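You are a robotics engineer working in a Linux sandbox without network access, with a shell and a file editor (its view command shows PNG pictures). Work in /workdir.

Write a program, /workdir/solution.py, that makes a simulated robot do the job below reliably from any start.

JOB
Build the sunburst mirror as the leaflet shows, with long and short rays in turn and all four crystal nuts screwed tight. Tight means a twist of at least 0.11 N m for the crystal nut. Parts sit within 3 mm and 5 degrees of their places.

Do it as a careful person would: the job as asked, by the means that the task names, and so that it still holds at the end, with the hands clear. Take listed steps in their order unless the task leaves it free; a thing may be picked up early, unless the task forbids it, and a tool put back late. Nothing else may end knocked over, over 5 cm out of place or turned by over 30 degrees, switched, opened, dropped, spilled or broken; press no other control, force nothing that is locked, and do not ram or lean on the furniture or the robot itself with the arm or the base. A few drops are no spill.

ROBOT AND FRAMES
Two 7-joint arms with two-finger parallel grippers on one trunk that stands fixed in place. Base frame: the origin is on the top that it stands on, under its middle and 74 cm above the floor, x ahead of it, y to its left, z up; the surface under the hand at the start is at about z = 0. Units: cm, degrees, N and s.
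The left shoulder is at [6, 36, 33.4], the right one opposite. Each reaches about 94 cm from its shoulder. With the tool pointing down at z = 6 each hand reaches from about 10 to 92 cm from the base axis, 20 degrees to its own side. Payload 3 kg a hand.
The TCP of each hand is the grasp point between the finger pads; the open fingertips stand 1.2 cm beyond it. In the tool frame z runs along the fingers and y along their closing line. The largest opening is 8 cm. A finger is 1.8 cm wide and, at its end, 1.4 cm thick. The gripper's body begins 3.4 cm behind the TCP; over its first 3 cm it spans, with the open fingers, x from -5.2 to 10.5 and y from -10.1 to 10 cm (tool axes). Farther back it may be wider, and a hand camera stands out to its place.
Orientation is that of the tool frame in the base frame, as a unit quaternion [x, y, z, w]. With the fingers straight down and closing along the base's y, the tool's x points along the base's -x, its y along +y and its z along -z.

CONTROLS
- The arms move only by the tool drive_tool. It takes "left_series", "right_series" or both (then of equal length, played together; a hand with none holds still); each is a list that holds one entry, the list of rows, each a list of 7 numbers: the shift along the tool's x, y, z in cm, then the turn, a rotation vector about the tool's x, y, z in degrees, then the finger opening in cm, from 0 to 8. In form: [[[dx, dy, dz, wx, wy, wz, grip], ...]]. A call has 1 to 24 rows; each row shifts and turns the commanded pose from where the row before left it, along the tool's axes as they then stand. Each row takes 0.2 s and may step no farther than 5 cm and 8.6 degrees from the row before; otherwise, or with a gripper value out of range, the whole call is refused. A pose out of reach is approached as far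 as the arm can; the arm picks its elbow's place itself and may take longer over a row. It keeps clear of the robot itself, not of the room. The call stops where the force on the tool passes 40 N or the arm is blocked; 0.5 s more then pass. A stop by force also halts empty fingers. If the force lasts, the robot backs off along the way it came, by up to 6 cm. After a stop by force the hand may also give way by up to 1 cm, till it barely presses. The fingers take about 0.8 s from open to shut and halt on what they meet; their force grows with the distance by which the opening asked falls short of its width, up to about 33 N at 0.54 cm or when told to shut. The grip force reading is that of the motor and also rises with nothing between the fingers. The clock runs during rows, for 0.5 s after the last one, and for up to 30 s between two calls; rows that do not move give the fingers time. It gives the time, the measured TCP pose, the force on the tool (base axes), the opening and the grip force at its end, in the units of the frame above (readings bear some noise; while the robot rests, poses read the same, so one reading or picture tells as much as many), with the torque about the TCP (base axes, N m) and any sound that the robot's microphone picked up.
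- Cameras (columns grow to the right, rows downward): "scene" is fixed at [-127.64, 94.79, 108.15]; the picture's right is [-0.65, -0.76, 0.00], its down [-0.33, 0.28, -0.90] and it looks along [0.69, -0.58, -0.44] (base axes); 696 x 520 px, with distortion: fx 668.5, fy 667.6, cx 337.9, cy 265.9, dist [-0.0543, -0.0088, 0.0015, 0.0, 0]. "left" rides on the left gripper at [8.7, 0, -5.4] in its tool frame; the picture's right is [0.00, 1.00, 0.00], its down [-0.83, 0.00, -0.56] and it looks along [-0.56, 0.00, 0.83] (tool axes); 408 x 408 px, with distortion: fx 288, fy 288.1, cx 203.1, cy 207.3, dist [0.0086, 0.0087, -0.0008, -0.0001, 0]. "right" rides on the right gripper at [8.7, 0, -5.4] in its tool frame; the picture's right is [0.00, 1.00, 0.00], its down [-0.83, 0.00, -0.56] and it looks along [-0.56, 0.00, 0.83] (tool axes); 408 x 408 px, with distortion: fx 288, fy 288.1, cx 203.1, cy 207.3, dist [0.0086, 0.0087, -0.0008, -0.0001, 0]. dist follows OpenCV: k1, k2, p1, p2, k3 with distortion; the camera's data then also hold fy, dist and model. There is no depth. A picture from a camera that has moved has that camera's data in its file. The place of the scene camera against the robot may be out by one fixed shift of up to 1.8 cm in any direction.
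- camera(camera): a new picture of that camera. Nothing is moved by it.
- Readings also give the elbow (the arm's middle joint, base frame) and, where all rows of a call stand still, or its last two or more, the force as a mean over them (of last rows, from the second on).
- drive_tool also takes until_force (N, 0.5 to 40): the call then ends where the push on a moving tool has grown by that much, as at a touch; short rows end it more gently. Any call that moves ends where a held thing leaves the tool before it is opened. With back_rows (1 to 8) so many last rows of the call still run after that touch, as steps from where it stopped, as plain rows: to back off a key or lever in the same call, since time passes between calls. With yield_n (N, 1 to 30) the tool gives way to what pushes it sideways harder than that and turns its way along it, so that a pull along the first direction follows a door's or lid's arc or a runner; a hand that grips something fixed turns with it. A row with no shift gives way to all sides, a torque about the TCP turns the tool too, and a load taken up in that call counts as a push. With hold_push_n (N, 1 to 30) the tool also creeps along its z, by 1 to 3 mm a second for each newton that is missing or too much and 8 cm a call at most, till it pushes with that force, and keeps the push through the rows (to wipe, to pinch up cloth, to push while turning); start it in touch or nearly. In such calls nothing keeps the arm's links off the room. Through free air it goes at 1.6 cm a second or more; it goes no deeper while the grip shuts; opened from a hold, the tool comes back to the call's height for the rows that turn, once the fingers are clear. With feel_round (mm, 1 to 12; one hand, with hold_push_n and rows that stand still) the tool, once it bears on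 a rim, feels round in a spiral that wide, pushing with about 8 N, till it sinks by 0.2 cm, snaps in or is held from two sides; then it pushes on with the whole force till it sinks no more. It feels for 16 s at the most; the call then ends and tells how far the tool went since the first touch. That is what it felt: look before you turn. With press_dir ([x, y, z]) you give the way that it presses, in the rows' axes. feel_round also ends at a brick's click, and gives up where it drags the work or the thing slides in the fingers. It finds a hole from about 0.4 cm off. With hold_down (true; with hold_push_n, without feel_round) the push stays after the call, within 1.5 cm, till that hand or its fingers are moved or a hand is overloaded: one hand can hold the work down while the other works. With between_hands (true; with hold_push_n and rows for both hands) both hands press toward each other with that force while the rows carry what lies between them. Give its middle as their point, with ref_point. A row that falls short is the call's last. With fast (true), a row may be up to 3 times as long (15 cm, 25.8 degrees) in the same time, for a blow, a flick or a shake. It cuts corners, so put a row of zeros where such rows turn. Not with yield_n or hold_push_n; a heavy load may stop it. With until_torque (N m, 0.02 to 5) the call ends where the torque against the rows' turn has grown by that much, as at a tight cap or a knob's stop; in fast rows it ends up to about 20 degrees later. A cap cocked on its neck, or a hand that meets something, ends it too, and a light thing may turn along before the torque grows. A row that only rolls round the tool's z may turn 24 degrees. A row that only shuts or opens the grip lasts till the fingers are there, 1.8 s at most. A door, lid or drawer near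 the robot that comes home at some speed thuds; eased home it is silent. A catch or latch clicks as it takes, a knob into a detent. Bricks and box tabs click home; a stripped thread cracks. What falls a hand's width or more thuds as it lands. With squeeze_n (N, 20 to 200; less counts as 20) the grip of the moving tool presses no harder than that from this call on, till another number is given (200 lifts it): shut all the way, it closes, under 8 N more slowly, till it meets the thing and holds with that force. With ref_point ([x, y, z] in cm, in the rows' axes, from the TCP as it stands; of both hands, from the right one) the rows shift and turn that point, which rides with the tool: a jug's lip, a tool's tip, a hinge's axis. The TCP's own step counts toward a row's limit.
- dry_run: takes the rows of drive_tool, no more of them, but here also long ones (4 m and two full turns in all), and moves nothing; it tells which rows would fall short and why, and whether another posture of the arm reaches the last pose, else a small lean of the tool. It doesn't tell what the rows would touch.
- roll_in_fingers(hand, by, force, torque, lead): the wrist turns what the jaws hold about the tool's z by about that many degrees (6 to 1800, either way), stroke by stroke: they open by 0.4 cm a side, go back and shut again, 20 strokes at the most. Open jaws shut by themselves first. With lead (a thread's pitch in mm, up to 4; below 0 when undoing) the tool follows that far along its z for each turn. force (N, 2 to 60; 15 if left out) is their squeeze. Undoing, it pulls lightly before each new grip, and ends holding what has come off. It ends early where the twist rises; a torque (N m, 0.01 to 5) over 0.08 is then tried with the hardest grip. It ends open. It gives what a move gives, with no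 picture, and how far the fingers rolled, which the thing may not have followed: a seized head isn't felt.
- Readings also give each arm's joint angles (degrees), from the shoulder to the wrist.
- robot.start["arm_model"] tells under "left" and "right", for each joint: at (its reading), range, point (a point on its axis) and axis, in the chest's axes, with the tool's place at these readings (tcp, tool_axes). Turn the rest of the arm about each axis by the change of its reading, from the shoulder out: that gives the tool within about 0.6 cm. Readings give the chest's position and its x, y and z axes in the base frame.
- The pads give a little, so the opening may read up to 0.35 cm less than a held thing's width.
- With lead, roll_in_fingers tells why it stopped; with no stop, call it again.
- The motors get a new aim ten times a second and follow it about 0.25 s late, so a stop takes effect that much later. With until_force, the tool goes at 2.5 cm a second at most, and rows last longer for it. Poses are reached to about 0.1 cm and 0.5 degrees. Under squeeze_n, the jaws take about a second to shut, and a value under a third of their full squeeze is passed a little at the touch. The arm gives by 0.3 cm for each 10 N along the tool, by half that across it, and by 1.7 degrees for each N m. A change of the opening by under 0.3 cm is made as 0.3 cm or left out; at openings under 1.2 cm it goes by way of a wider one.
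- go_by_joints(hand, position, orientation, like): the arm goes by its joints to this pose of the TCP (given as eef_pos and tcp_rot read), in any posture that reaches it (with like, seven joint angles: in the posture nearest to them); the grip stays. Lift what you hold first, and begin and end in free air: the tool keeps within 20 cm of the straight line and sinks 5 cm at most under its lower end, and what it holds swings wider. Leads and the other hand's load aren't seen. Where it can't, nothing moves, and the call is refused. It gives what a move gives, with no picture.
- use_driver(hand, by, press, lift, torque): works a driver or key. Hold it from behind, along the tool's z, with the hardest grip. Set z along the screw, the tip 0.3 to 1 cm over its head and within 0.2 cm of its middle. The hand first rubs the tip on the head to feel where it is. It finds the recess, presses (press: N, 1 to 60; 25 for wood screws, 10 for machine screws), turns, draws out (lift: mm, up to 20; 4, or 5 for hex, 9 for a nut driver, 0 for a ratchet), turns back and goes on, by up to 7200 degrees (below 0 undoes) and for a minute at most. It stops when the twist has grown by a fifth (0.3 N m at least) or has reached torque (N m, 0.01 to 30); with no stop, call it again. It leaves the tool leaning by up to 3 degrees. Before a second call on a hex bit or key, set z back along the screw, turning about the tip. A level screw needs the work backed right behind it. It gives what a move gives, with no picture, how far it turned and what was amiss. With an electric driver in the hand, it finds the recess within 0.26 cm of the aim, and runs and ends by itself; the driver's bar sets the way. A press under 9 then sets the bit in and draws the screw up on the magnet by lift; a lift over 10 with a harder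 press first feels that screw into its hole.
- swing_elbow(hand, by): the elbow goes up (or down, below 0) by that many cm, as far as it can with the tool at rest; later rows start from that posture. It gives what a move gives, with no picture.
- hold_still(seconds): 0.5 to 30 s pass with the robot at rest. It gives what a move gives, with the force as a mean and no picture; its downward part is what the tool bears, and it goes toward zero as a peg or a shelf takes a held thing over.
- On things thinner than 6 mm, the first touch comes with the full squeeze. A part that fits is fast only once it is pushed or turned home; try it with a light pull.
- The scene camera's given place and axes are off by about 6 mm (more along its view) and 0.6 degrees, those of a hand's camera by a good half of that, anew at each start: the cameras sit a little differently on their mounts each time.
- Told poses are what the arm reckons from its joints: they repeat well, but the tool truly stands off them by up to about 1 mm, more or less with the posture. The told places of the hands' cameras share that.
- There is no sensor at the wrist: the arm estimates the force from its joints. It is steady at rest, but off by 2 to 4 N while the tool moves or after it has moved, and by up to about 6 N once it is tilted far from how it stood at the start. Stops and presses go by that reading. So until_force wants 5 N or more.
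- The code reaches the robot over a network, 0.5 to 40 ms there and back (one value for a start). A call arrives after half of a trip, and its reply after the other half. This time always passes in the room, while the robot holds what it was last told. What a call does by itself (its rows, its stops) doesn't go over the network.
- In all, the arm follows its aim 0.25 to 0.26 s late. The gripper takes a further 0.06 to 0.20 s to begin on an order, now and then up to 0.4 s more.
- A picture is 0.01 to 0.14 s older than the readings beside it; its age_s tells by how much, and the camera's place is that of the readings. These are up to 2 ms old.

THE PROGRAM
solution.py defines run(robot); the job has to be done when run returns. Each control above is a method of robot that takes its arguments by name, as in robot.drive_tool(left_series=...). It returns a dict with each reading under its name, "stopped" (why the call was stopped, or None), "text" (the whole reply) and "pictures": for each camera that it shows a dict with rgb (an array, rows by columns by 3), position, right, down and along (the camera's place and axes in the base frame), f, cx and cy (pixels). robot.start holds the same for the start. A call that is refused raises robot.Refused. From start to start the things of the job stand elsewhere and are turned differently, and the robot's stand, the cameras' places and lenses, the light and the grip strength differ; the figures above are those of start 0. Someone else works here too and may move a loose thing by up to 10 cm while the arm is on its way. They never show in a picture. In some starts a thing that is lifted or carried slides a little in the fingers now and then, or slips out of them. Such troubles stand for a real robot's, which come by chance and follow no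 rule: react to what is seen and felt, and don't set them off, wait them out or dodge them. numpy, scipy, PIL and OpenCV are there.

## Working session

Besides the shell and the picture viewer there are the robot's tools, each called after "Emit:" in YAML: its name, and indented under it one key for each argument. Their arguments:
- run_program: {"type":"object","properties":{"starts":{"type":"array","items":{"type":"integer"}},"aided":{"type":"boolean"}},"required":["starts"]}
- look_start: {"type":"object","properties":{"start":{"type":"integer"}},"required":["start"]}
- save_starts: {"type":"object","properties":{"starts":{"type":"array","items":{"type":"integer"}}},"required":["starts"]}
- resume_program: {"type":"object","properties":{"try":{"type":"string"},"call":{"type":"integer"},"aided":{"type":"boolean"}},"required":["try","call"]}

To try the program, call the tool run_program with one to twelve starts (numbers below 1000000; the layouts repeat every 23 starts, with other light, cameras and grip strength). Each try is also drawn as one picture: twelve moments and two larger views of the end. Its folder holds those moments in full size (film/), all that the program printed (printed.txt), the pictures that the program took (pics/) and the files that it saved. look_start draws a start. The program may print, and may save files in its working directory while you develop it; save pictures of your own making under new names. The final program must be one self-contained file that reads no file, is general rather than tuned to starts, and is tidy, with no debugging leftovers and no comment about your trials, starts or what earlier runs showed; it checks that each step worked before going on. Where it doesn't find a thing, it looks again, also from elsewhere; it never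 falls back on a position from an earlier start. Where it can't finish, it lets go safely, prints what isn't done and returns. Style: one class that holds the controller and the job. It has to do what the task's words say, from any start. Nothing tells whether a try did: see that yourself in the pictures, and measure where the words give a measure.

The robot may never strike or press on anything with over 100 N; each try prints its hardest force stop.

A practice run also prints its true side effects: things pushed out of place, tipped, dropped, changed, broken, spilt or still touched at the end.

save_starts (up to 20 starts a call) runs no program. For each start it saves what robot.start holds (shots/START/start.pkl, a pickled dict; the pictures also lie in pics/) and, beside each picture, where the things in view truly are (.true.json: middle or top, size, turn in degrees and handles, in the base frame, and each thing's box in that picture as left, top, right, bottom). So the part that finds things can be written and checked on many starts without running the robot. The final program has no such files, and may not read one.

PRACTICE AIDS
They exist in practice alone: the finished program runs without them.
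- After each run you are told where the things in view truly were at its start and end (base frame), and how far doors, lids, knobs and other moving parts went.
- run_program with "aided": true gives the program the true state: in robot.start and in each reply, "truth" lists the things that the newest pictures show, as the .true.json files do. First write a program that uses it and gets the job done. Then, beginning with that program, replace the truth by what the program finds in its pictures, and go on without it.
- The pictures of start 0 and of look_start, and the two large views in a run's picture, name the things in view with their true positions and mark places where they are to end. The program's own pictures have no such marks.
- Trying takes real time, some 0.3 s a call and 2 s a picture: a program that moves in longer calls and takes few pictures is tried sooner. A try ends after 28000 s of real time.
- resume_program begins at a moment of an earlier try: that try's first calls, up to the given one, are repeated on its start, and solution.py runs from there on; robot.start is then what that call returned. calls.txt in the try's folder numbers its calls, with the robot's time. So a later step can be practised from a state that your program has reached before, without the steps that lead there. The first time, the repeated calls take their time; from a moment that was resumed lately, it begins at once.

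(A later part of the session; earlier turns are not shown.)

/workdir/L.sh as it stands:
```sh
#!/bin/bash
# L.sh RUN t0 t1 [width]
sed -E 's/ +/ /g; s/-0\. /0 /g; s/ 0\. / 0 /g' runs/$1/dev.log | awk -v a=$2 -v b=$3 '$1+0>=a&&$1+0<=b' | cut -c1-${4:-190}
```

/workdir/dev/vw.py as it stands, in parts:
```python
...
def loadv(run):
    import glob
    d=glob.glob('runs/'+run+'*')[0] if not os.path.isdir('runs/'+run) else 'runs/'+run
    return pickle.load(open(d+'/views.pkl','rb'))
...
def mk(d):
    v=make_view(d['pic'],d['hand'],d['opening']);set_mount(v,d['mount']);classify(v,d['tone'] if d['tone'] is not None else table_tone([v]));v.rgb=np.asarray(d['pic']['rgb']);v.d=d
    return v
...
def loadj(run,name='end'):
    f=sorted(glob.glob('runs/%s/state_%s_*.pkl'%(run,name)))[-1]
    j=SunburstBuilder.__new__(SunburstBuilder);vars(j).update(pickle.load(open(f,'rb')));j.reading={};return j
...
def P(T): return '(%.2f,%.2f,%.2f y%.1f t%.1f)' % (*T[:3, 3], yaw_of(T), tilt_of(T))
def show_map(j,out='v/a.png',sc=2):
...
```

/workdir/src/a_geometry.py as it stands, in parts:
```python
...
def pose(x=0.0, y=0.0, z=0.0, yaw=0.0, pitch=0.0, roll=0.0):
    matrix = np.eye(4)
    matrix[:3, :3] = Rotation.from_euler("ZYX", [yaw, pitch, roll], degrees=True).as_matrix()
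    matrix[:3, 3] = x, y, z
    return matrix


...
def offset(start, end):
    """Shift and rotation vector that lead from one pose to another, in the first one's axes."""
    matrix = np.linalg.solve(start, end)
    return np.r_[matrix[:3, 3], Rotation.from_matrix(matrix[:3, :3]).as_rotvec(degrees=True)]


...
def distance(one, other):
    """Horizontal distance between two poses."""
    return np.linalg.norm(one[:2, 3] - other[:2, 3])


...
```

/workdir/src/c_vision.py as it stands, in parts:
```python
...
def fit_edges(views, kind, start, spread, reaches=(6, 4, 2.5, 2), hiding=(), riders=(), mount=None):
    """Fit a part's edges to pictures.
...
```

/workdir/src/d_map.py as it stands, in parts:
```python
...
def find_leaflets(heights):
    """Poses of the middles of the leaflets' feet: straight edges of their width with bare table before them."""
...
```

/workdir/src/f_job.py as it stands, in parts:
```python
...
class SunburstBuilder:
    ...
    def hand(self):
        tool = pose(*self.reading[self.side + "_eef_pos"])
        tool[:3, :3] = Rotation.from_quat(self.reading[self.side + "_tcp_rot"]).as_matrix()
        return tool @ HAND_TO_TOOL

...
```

View /workdir/v/a.png

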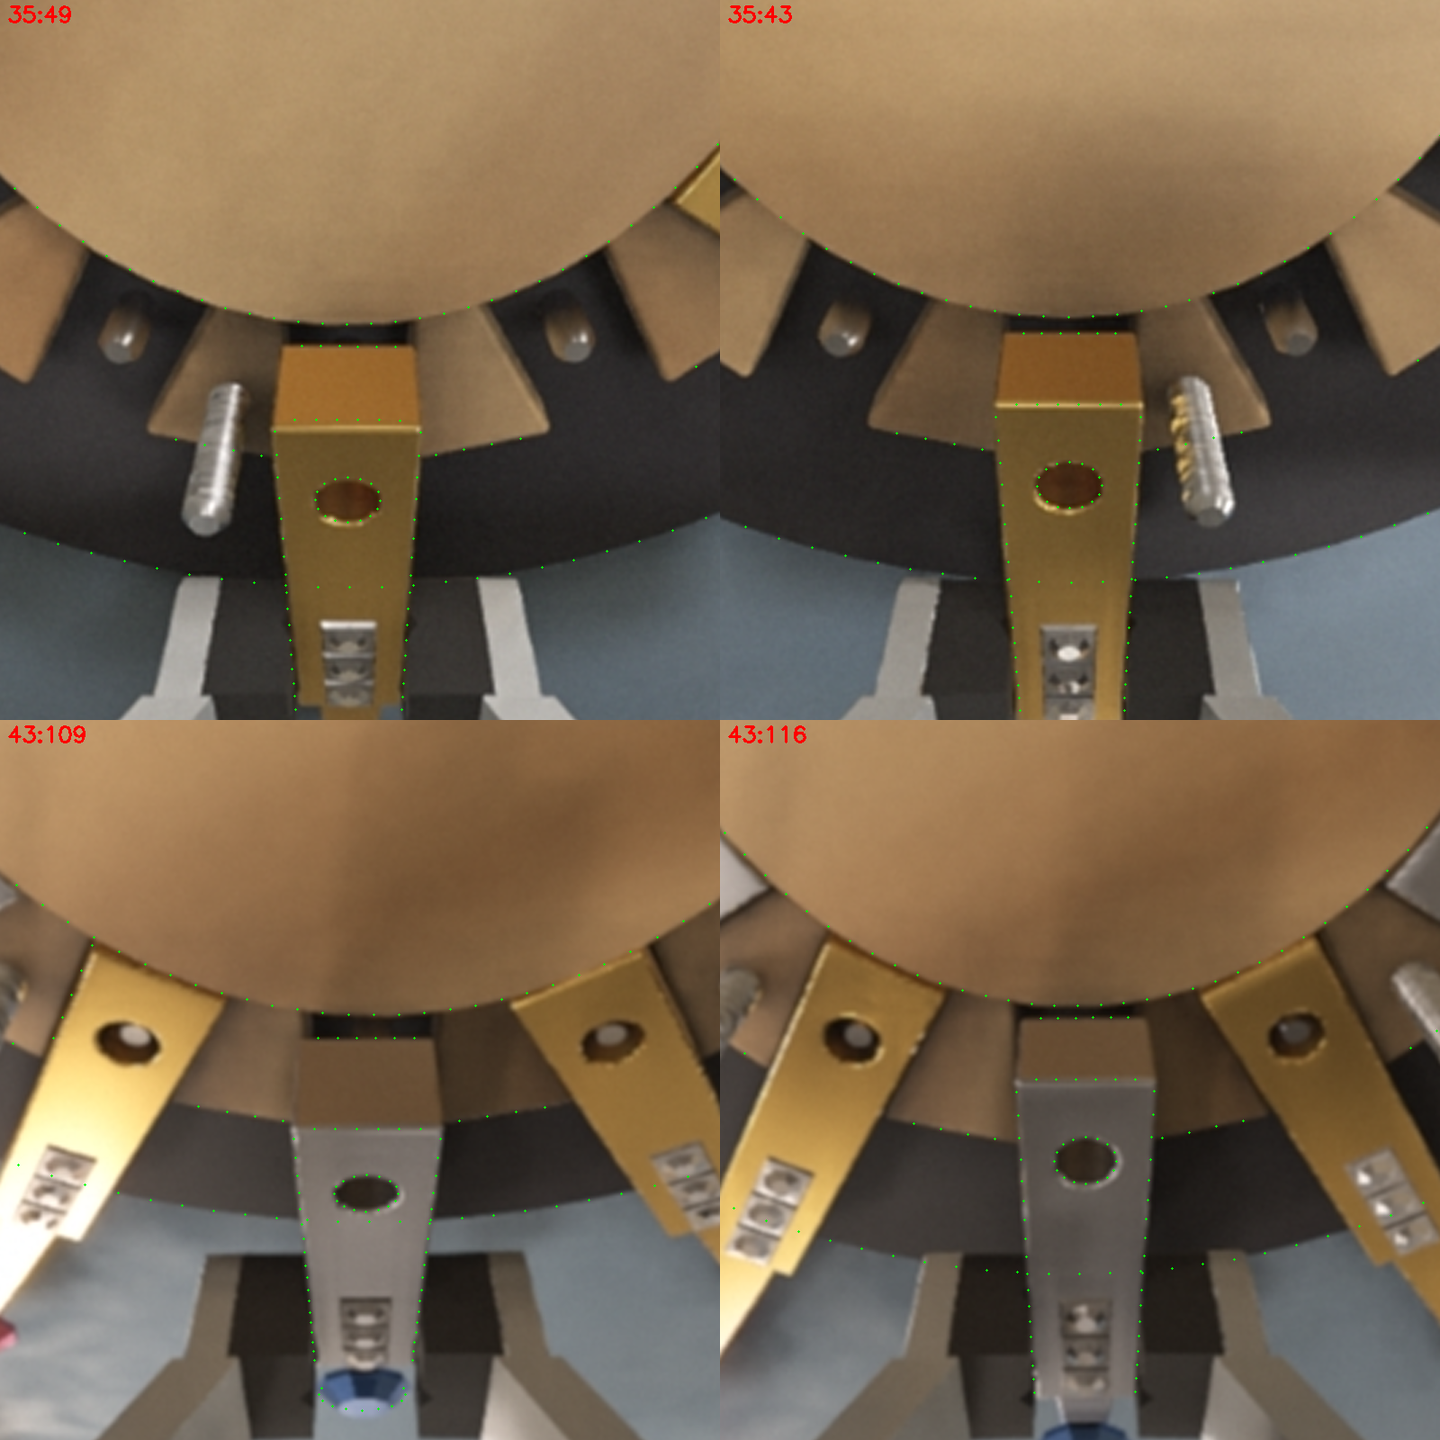

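```bash
cd /workdir && cat > /tmp/t.py <<'E'
import sys
sys.path.insert(0,'.')
__name__='x'
exec(open('dev/vw.py').read())
for run,idx in (('016_start35',(42,43,48,49,50,51,52,55,56)),('016_start43',(108,109,110,115,116,117)),('016_start44',(59,60,61)),('016_start25',(34,35,36,38,39,40))):
  V=loadv(run)
  for i in idx:
    d=V[i]
    if not d['held']: continue
    v=mk(d);h=d['held'];out=[]
    for sp in ((.3,.3,.06,1,1,2),(.3,.3,.06,1,6,2),(.3,.3,.3,1,1,2),(.3,.3,.3,3,6,2)):
        f=fit_edges([v],h.kind,v.hand@h.grip,sp,(10,6,4,2.5,2));o=offset(pose(),np.linalg.solve(v.hand,f.pose))
        out.append('q%.2f %s'%(f.quality,o[[0,1,2,4]]))
    print(run[-2:],i,*out,sep=' | ')
E
python /tmp/t.py
```

```text
35 | 42 | q0.91 [-2.99  0.05 -1.56  0.31] | q0.91 [-2.99  0.05 -1.55  0.42] | q0.98 [-3.05  0.04 -1.46 -0.18] | q0.86 [-3.05  0.04 -1.48  0.7 ]
35 | 43 | q0.82 [-3.01  0.06 -1.53  0.63] | q0.83 [-3.02  0.06 -1.53  0.75] | q0.84 [-3.06  0.06 -1.47  0.8 ] | q0.86 [-3.07  0.06 -1.46  0.87]
35 | 48 | q0.62 [-2.91  0.04 -1.47  0.39] | q0.76 [-2.96  0.04 -1.48  3.54] | q0.92 [-3.04  0.04 -1.28  0.45] | q0.71 [-3.04  0.04 -1.35  2.74]
35 | 49 | q0.70 [-2.94  0.03 -1.45  0.81] | q0.79 [-2.98  0.02 -1.46  3.7 ] | q0.92 [-3.04  0.03 -1.29  0.81] | q0.83 [-3.03  0.04 -1.41  5.1 ]
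35 | 50 | q0.79 [-2.91  0.01 -1.43  1.39] | q0.67 [-2.96  0.01 -1.44  3.37] | q0.88 [-3.05  0.   -1.25  1.19] | q0.78 [-3.    0.01 -1.37  3.02]
35 | 51 | q0.76 [-2.98 -0.01 -1.42  1.85] | q0.84 [-3.04 -0.02 -1.42  5.15] | q0.81 [-3.06 -0.02 -1.3   1.78] | q0.87 [-3.06 -0.01 -1.4   5.29]
35 | 52 | q0.87 [-3.08  0.04 -1.43  2.01] | q0.91 [-3.07  0.03 -1.42  1.25] | q0.87 [-3.05  0.02 -1.46  2.06] | q0.83 [-3.05  0.03 -1.46  2.22]
35 | 55 | q0.98 [-2.95  0.02 -1.51  0.59] | q0.98 [-2.95  0.01 -1.51  0.75] | q1.00 [-2.92  0.01 -1.55  0.5 ] | q1.00 [-2.93  0.01 -1.54  0.68]
35 | 56 | q0.84 [-2.94  0.01 -1.51  0.87] | q0.84 [-2.95  0.01 -1.51  0.93] | q0.84 [-2.97  0.01 -1.48  0.93] | q0.84 [-2.98  0.   -1.47  1.05]
43 | 108 | q0.93 [-3.2  -0.02 -1.02 11.9 ] | q0.98 [-3.22 -0.02 -1.01 12.85] | q0.93 [-3.19 -0.02 -1.03 11.9 ] | q0.95 [-3.2  -0.03 -1.03 12.78]
43 | 109 | q0.93 [-3.22 -0.06 -1.01 11.87] | q1.00 [-3.24 -0.06 -1.01 12.97] | q0.93 [-3.22 -0.06 -1.01 11.87] | q0.98 [-3.24 -0.07 -1.01 12.93]
43 | 110 | q0.90 [-3.18 -0.05 -1.01 12.13] | q0.98 [-3.19 -0.05 -1.01 12.9 ] | q0.90 [-3.18 -0.05 -1.01 12.12] | q0.98 [-3.2  -0.06 -1.   12.81]
43 | 115 | q1.00 [-2.95 -0.05 -1.46 -0.56] | q0.98 [-2.95 -0.05 -1.46 -0.71] | q0.98 [-3.   -0.05 -1.4  -0.44] | q0.98 [-2.99 -0.06 -1.4  -0.47]
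43 | 116 | q0.98 [-3.   -0.04 -1.46 -0.44] | q0.98 [-3.   -0.04 -1.45 -0.43] | q0.98 [-3.01 -0.04 -1.44 -0.39] | q0.98 [-3.02 -0.05 -1.44 -0.35]
43 | 117 | q0.98 [-3.01 -0.05 -1.45 -0.35] | q0.98 [-3.01 -0.05 -1.45 -0.32] | q0.98 [-3.02 -0.05 -1.43 -0.28] | q0.98 [-3.03 -0.06 -1.42 -0.23]
44 | 59 | q0.91 [ -1.48  -0.05  -3.44 -32.26] | q0.87 [ -1.45  -0.05  -3.42 -34.21] | q0.91 [ -1.36  -0.05  -3.6  -32.3 ] | q0.91 [ -1.35  -0.05  -3.57 -33.63]
44 | 60 | q0.91 [ -1.48  -0.02  -3.46 -32.58] | q0.87 [ -1.46  -0.02  -3.45 -33.99] | q0.91 [ -1.36  -0.02  -3.62 -32.55] | q0.89 [ -1.37  -0.02  -3.59 -33.61]
44 | 61 | q0.89 [ -1.44   0.01  -3.45 -32.88] | q0.89 [ -1.43   0.01  -3.44 -33.63] | q0.89 [ -1.4    0.01  -3.51 -32.84] | q0.89 [ -1.4    0.01  -3.5  -33.49]
25 | 35 | q0.95 [-2.97  0.12 -1.48  0.08] | q0.98 [-2.97  0.12 -1.48  0.02] | q0.98 [-3.01  0.12 -1.43 -0.18] | q0.95 [-3.    0.12 -1.45  0.2 ]
25 | 36 | q0.93 [-2.97  0.09 -1.48  0.1 ] | q0.91 [-2.96  0.09 -1.48  0.13] | q0.91 [-2.96  0.09 -1.48  0.15] | q0.89 [-2.97  0.08 -1.48  0.2 ]
25 | 39 | q0.98 [-3.06  0.13 -1.46 -0.27] | q1.00 [-3.08  0.13 -1.46  0.52] | q0.98 [-3.06  0.13 -1.46 -0.27] | q1.00 [-3.07  0.12 -1.47  0.43]
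25 | 40 | q0.91 [-3.03  0.1  -1.47  0.13] | q0.86 [-3.03  0.1  -1.47  0.56] | q0.89 [-3.01  0.1  -1.49  0.2 ] | q0.84 [-3.02  0.1  -1.48  0.59]
```

```bash
cd /workdir && for a in "35 338 352" "35 570 580" "35 601 611" "43 630 648" "43 778 794" "44 933 940"; do set -- $a; echo == $1; ./L.sh 016_start$1 $2 $3 112 | grep -v -e " fit " -e "look v" -e recognise | sed -E 's/ T [-0-9.]+//'; done
```

```text
== 35
 341.1 .228 drive 24 (39.17,-22.04,5.70 y69.4 t0.5) w0.00 F [0.3, -0.9, 0.1] q [ 10 7 162 -40] stopped in
 342.5 .229 drive 4 (41.36,-29.28,5.71 y49.6 t0.4) w0.00 F [0.6, 1.5, -0.1] q [ 10 4 162 -37] 
 345.5 .230 drive 12 (38.89,4.15,3.76 y119.2 t0.3) w0.00 F [-0.9, 1.4, 0.3] q [ 30 18 131 -52] 
 346.4 .231 drive 2 (38.84,4.17,6.76 y119.2 t0.3) w7.96 F [0.1, 0.4, -2.1] q [ 25 21 132 -54] 
 346.4 search (40.39,1.45,2.25 y119.2 t0.3)
 350.3 .232 drive 15 (43.83,5.16,20.02 y47.3 t25.1) w7.96 F [-2.2, -0.3, -2.3] q [ 26 12 101 3] 
== 35
 570.3 .385 drive 24 (41.87,-37.86,5.69 y-5.2 t0.4) w0.00 F [0.1, -1.0, -0.2] q [ 10 -5 162 0] stopped i
 571.8 .386 drive 4 (40.81,-45.28,5.73 y-26.8 t0.1) w0.00 F [0.8, 2.5, -0.5] q [ 10 -9 162 4] 
 576.7 .387 drive 21 (43.30,5.06,3.66 y89.0 t0.5) w0.00 F [-0.5, -1.1, 0.3] q [ 33 17 124 -27] 
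 577.7 .388 drive 2 (43.30,5.17,6.62 y89.0 t0.1) w7.90 F [-0.4, 1.0, -0.3] q [ 29 19 125 -28] 
 577.7 search (43.24,2.03,2.19 y89.0 t0.5)
 579.9 .389 drive 8 (46.75,5.55,20.08 y45.6 t25.4) w8.00 F [-0.7, 0.3, -1.5] q [30 14 95 4] 
== 35
 603.3 .402 drive 24 (40.52,-26.41,5.68 y24.2 t0.1) w0.00 F [-0.9, -0.8, 1.3] q [ 10 7 162 -4] stopped i
 604.9 .403 drive 5 (41.90,-33.47,5.65 y1.0 t0.3) w0.00 F [-0.5, 2.1, 0.5] q [ 10 1 162 5] 
 608.5 .404 drive 15 (42.84,-13.98,3.87 y-90.6 t0.1) w0.00 F [0.1, -0.4, -0.8] q [ 20 -12 148 107] 
 609.4 .405 drive 2 (42.78,-14.04,6.88 y-90.6 t0.1) w8.00 F [-1.2, 0.4, -0.3] q [ 14 -17 150 110] 
 609.4 search (42.88,-10.92,2.41 y-90.6 t0.1)
== 43
 631.8 .440 drive 3 (40.11,-5.12,4.12 y-120.3 t0.3) w0.00 F [-1.7, 2.1, 0.3] q [ 33 28 127 -46] 
 636.8 .441 drive 22 (41.52,64.09,5.80 y-55.7 t0.3) w0.00 F [-1.4, -0.5, -0.9] q [ 18 12 145 -86] 
 637.7 .442 drive 2 (41.48,64.06,8.77 y-55.8 t0.3) w7.97 F [-2.0, 0.6, -0.7] q [ 13 14 146 -88] 
 637.7 search (44.99,66.45,3.98 y64.3 t0.3)
 641.8 .443 drive 18 (48.95,69.51,20.06 y38.3 t25.0) w7.97 F [-0.7, -0.5, -0.1] q [ 23 1 105 1] 
 644.1 .445 drive 8 (48.93,69.57,26.01 y77.9 t25.1) w7.97 F [-1.0, 0.5, -0.5] q [ 16 -3 107 29] 
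 647.4 .447 drive 13 (48.90,69.55,25.97 y-2.1 t25.0) w7.97 F [1.3, 0.0, 2.0] q [ 16 6 107 -29] 
 647.4 rise
== 43
 778.2 .543 drive 10 (33.01,59.65,5.56 y44.2 t0.2) w0.00 F [-1.1, 1.1, 0.5] q [ 10 -14 162 -8] stopped in
 779.3 .544 drive 3 (27.69,64.68,4.74 y54.3 t0.2) w0.00 F [-0.7, 0.0, -0.7] q [ 13 -14 161 -14] 
 782.6 .545 drive 14 (50.73,70.48,6.35 y124.3 t0.1) w0.00 F [-0.8, -0.4, -1.1] q [ 33 -28 122 67] 
 783.5 .546 drive 2 (50.75,70.45,9.43 y124.3 t0.3) w7.91 F [-1.4, 0.5, -0.6] q [ 29 -31 123 69] 
 783.5 search (44.98,66.55,4.25 y64.3 t0.1)
 784.5 .547 swing (50.71,70.52,9.35 y124.3 t0.3) w7.97 F [-0.8, -1.1, -0.1] q [ 27 -22 124 74] | left ha
 788.2 .548 drive 16 (48.98,69.62,20.03 y38.2 t25.2) w7.97 F [0.7, -0.4, 0.7] q [ 23 -11 104 -3] 
 790.6 .550 drive 8 (48.94,69.67,26.02 y77.9 t25.0) w7.97 F [-1.5, 0.8, -0.1] q [ 16 -15 107 27] 
 793.9 .552 drive 13 (48.94,69.65,26.03 y-2.0 t25.1) w7.97 F [0.4, -0.9, 1.9] q [ 16 -8 107 -31] 
 793.9 rise
== 44
 937.5 .622 drive 18 (46.93,65.81,7.57 y-26.2 t0.3) w1.41 F [1.1, -0.8, 1.3] q [ -40 122 131 -100] 
 938.5 .623 drive 2 (46.56,65.99,7.93 y-26.2 t0.4) w1.41 F [1.3, -1.2, 1.0] q [ -41 120 131 -102] 
 938.5 search (48.46,69.69,0.00 y94.0 t0.0)
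 938.5 rise
```

```bash
cd /workdir && for a in "35 331 342" "35 563 571" "35 596 604" "43 622 632" "43 768 779" ; do set -- $a; echo == $1; ./L.sh 016_start$1 $2 $3 250 | grep -v -e " fit " -e "look v" -e recognise | sed -E 's/ T [-0-9.]+//; s/ F \[[^]]*\]//'|cut -c1-210; done; python dev/vw.py 016_start35 59 60 107 114
```

```text
== 35
 332.1 .224 drive 2 (17.07,-67.91,3.73 y-84.6 t0.2) w2.42 q [ 15 -18 162 -20] 
 334.1 .225 drive 7 (16.98,-67.98,1.52 y-84.6 t0.4) w2.42 q [ 20 -9 158 -28] 
 335.2 .226 drive 2 (16.98,-67.98,1.52 y-84.6 t0.4) w1.33 q [ 20 -9 158 -28] 
 336.4 .227 drive 3 (17.03,-67.93,3.72 y-84.6 t0.0) w1.33 q [ 15 -18 161 -20] 
 336.4 put_in
 341.1 .228 drive 24 (39.17,-22.04,5.70 y69.4 t0.5) w0.00 q [ 10 7 162 -40] stopped in row 21 (right hand): the held thing left the tool; the commanded pose is now the measured one
== 35
 564.8 .382 drive 7 (30.09,-68.04,1.47 y-95.2 t0.4) w2.42 q [ 24 -13 150 13] 
 566.1 .383 drive 2 (30.09,-68.04,1.47 y-95.2 t0.4) w1.33 q [ 24 -13 150 13] 
 567.3 .384 drive 3 (30.15,-68.08,3.70 y-95.7 t0.1) w1.33 q [ 19 -20 152 18] 
 567.3 put_in
 570.3 .385 drive 24 (41.87,-37.86,5.69 y-5.2 t0.4) w0.00 q [ 10 -5 162 0] stopped in row 13 (right hand): the held thing left the tool; the commanded pose is now the measured one
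== 35
 596.5 .400 drive 2 (40.78,-69.61,1.48 y-95.8 t0.1) w1.33 q [ 30 -15 137 32] 
 597.6 .401 drive 3 (40.62,-69.57,3.68 y-95.8 t0.1) w1.33 q [ 26 -18 138 34] 
 597.6 put_in
 603.3 .402 drive 24 (40.52,-26.41,5.68 y24.2 t0.1) w0.00 q [ 10 7 162 -4] stopped in row 24 (right hand): the held thing left the tool; the commanded pose is now the measured one
== 43
 623.6 .433 drive 22 (44.53,-10.36,7.81 y-116.8 t0.2) w1.40 q [ 36 30 114 -48] 
 624.6 .435 drive 2 (44.53,-10.48,4.04 y-119.7 t0.0) w1.40 q [ 41 27 112 -48] 
 626.5 .436 drive 7 (44.53,-10.48,1.82 y-120.3 t0.0) w1.40 q [ 44 26 111 -48] 
 627.6 .437 drive 2 (44.53,-10.47,1.83 y-120.3 t0.0) w0.41 q [ 44 26 111 -48] 
 628.7 .438 drive 3 (44.53,-10.50,4.10 y-120.3 t0.1) w0.41 q [ 41 28 112 -49] 
 628.7 put_in
 629.9 .439 drive 24 (35.49,0.38,4.07 y-120.3 t0.4) w0.00 q [ 26 27 141 -43] stopped in row 4 (left hand): the held thing left the tool; the commanded pose is now the measured one
 631.8 .440 drive 3 (40.11,-5.12,4.12 y-120.3 t0.3) w0.00 q [ 33 28 127 -46] 
== 43
 768.0 .535 drive 9 (48.92,69.52,22.06 y37.8 t24.9) w1.49 q [ 22 -14 104 -4] 
 768.0 pick bezel(17.71,72.87,0.00 y2.3 t0.0)
 771.4 .537 drive 9 (23.77,69.51,7.97 y62.4 t0.1) w1.49 q [ 7 -24 159 -8] 
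 772.5 .539 drive 2 (23.97,69.71,4.14 y62.4 t0.3) w1.49 q [ 16 -14 156 -18] 
 774.4 .540 drive 7 (23.97,69.68,2.08 y62.9 t0.3) w1.49 q [ 20 -9 155 -21] 
 775.7 .541 drive 2 (23.97,69.68,2.08 y62.9 t0.3) w0.38 q [ 20 -9 155 -21] 
 776.8 .542 drive 3 (23.88,69.69,4.18 y62.4 t0.3) w0.38 q [ 16 -14 157 -18] 
 776.8 put_in
 778.2 .543 drive 10 (33.01,59.65,5.56 y44.2 t0.2) w0.00 q [ 10 -14 162 -8] stopped in row 4 (left hand): the held thing left the tool; the commanded pose is now the measured one
```

```bash
cd /workdir && python - <<'E'
import re,glob
for f in sorted(glob.glob('runs/*/dev.log')):
    L=open(f).read().split('\n');lift=None;n=0;out=[];kind=''
    for i,l in enumerate(L):
        m=re.match(r'\s*([\d.]+)\s+(.*)',l)
        if not m: continue
        t=float(m[1])
        if m[2].startswith('pick '): kind=m[2][5:9]
        if m[2].startswith('<pick True') or m[2].startswith(('put_in','park')) and (lift is None or t-lift>12): 
            if lift!=t: n+=1
            lift=t
        if 'left the tool' in l: out.append('%s #%d t%d +%.1f'%(kind,n,t,t-(lift or 0)))
    if n>3: print(f[5:-8],n,out)
E
cat > /tmp/t.py <<'E'
import sys
sys.path.insert(0,'.')
__name__='x'
exec(open('dev/vw.py').read())
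V=loadv('016_start35');prev=[]
for i,d in enumerate(V):
    if 340<d['time']<380 or 570<d['time']<640:
        new=[p for p in d['loose'] if all(distance(p.pose,o.pose)>.5 for o in V[i-1]['loose'])]
        if new: print(i,d['time'],[(p.kind,P(p.pose)) for p in new])
j=loadj('016_start35');print([P(l) for l in find_leaflets(j.ground)]);show_map(j,sc=2)
E
python /tmp/t.py
```

```text
009_start0 6 []
010_start0 8 ['long #6 t208 +37.2', 'long #6 t219 +48.2']
010_start4 8 ['shor #5 t161 +21.6', 'shor #5 t172 +32.9', 'shor #5 t183 +44.3', 'shor #5 t194 +55.4', 'shor #5 t206 +66.7']
011_start0 34 []
011_start4 30 ['shor #3 t119 +1.5', 'mirr #25 t721 +24.6']
014_start12 6 []
014_start15 10 []
014_start17 6 []
014_start21 9 []
014_start4 22 ['beze #20 t575 +1.5']
016_start24 25 []
016_start25 33 []
016_start27 26 []
016_start29 26 []
016_start30 27 []
016_start31 22 []
016_start35 30 ['long #10 t341 +4.7', 'shor #19 t570 +3.0', 'shor #20 t603 +5.7']
016_start38 19 []
016_start40 12 []
016_start43 32 ['mirr #23 t629 +1.2', 'beze #27 t778 +1.4']
016_start44 37 ['shor #4 t150 +1.9', 'shor #28 t797 +17.1']
109 616.9 [('short ray', '(38.09,-28.24,0.00 y25.6 t0.0)')]
['(48.87,-41.49,0.00 y-2.0 t0.0)', '(47.68,36.75,0.00 y0.7 t0.0)']
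```

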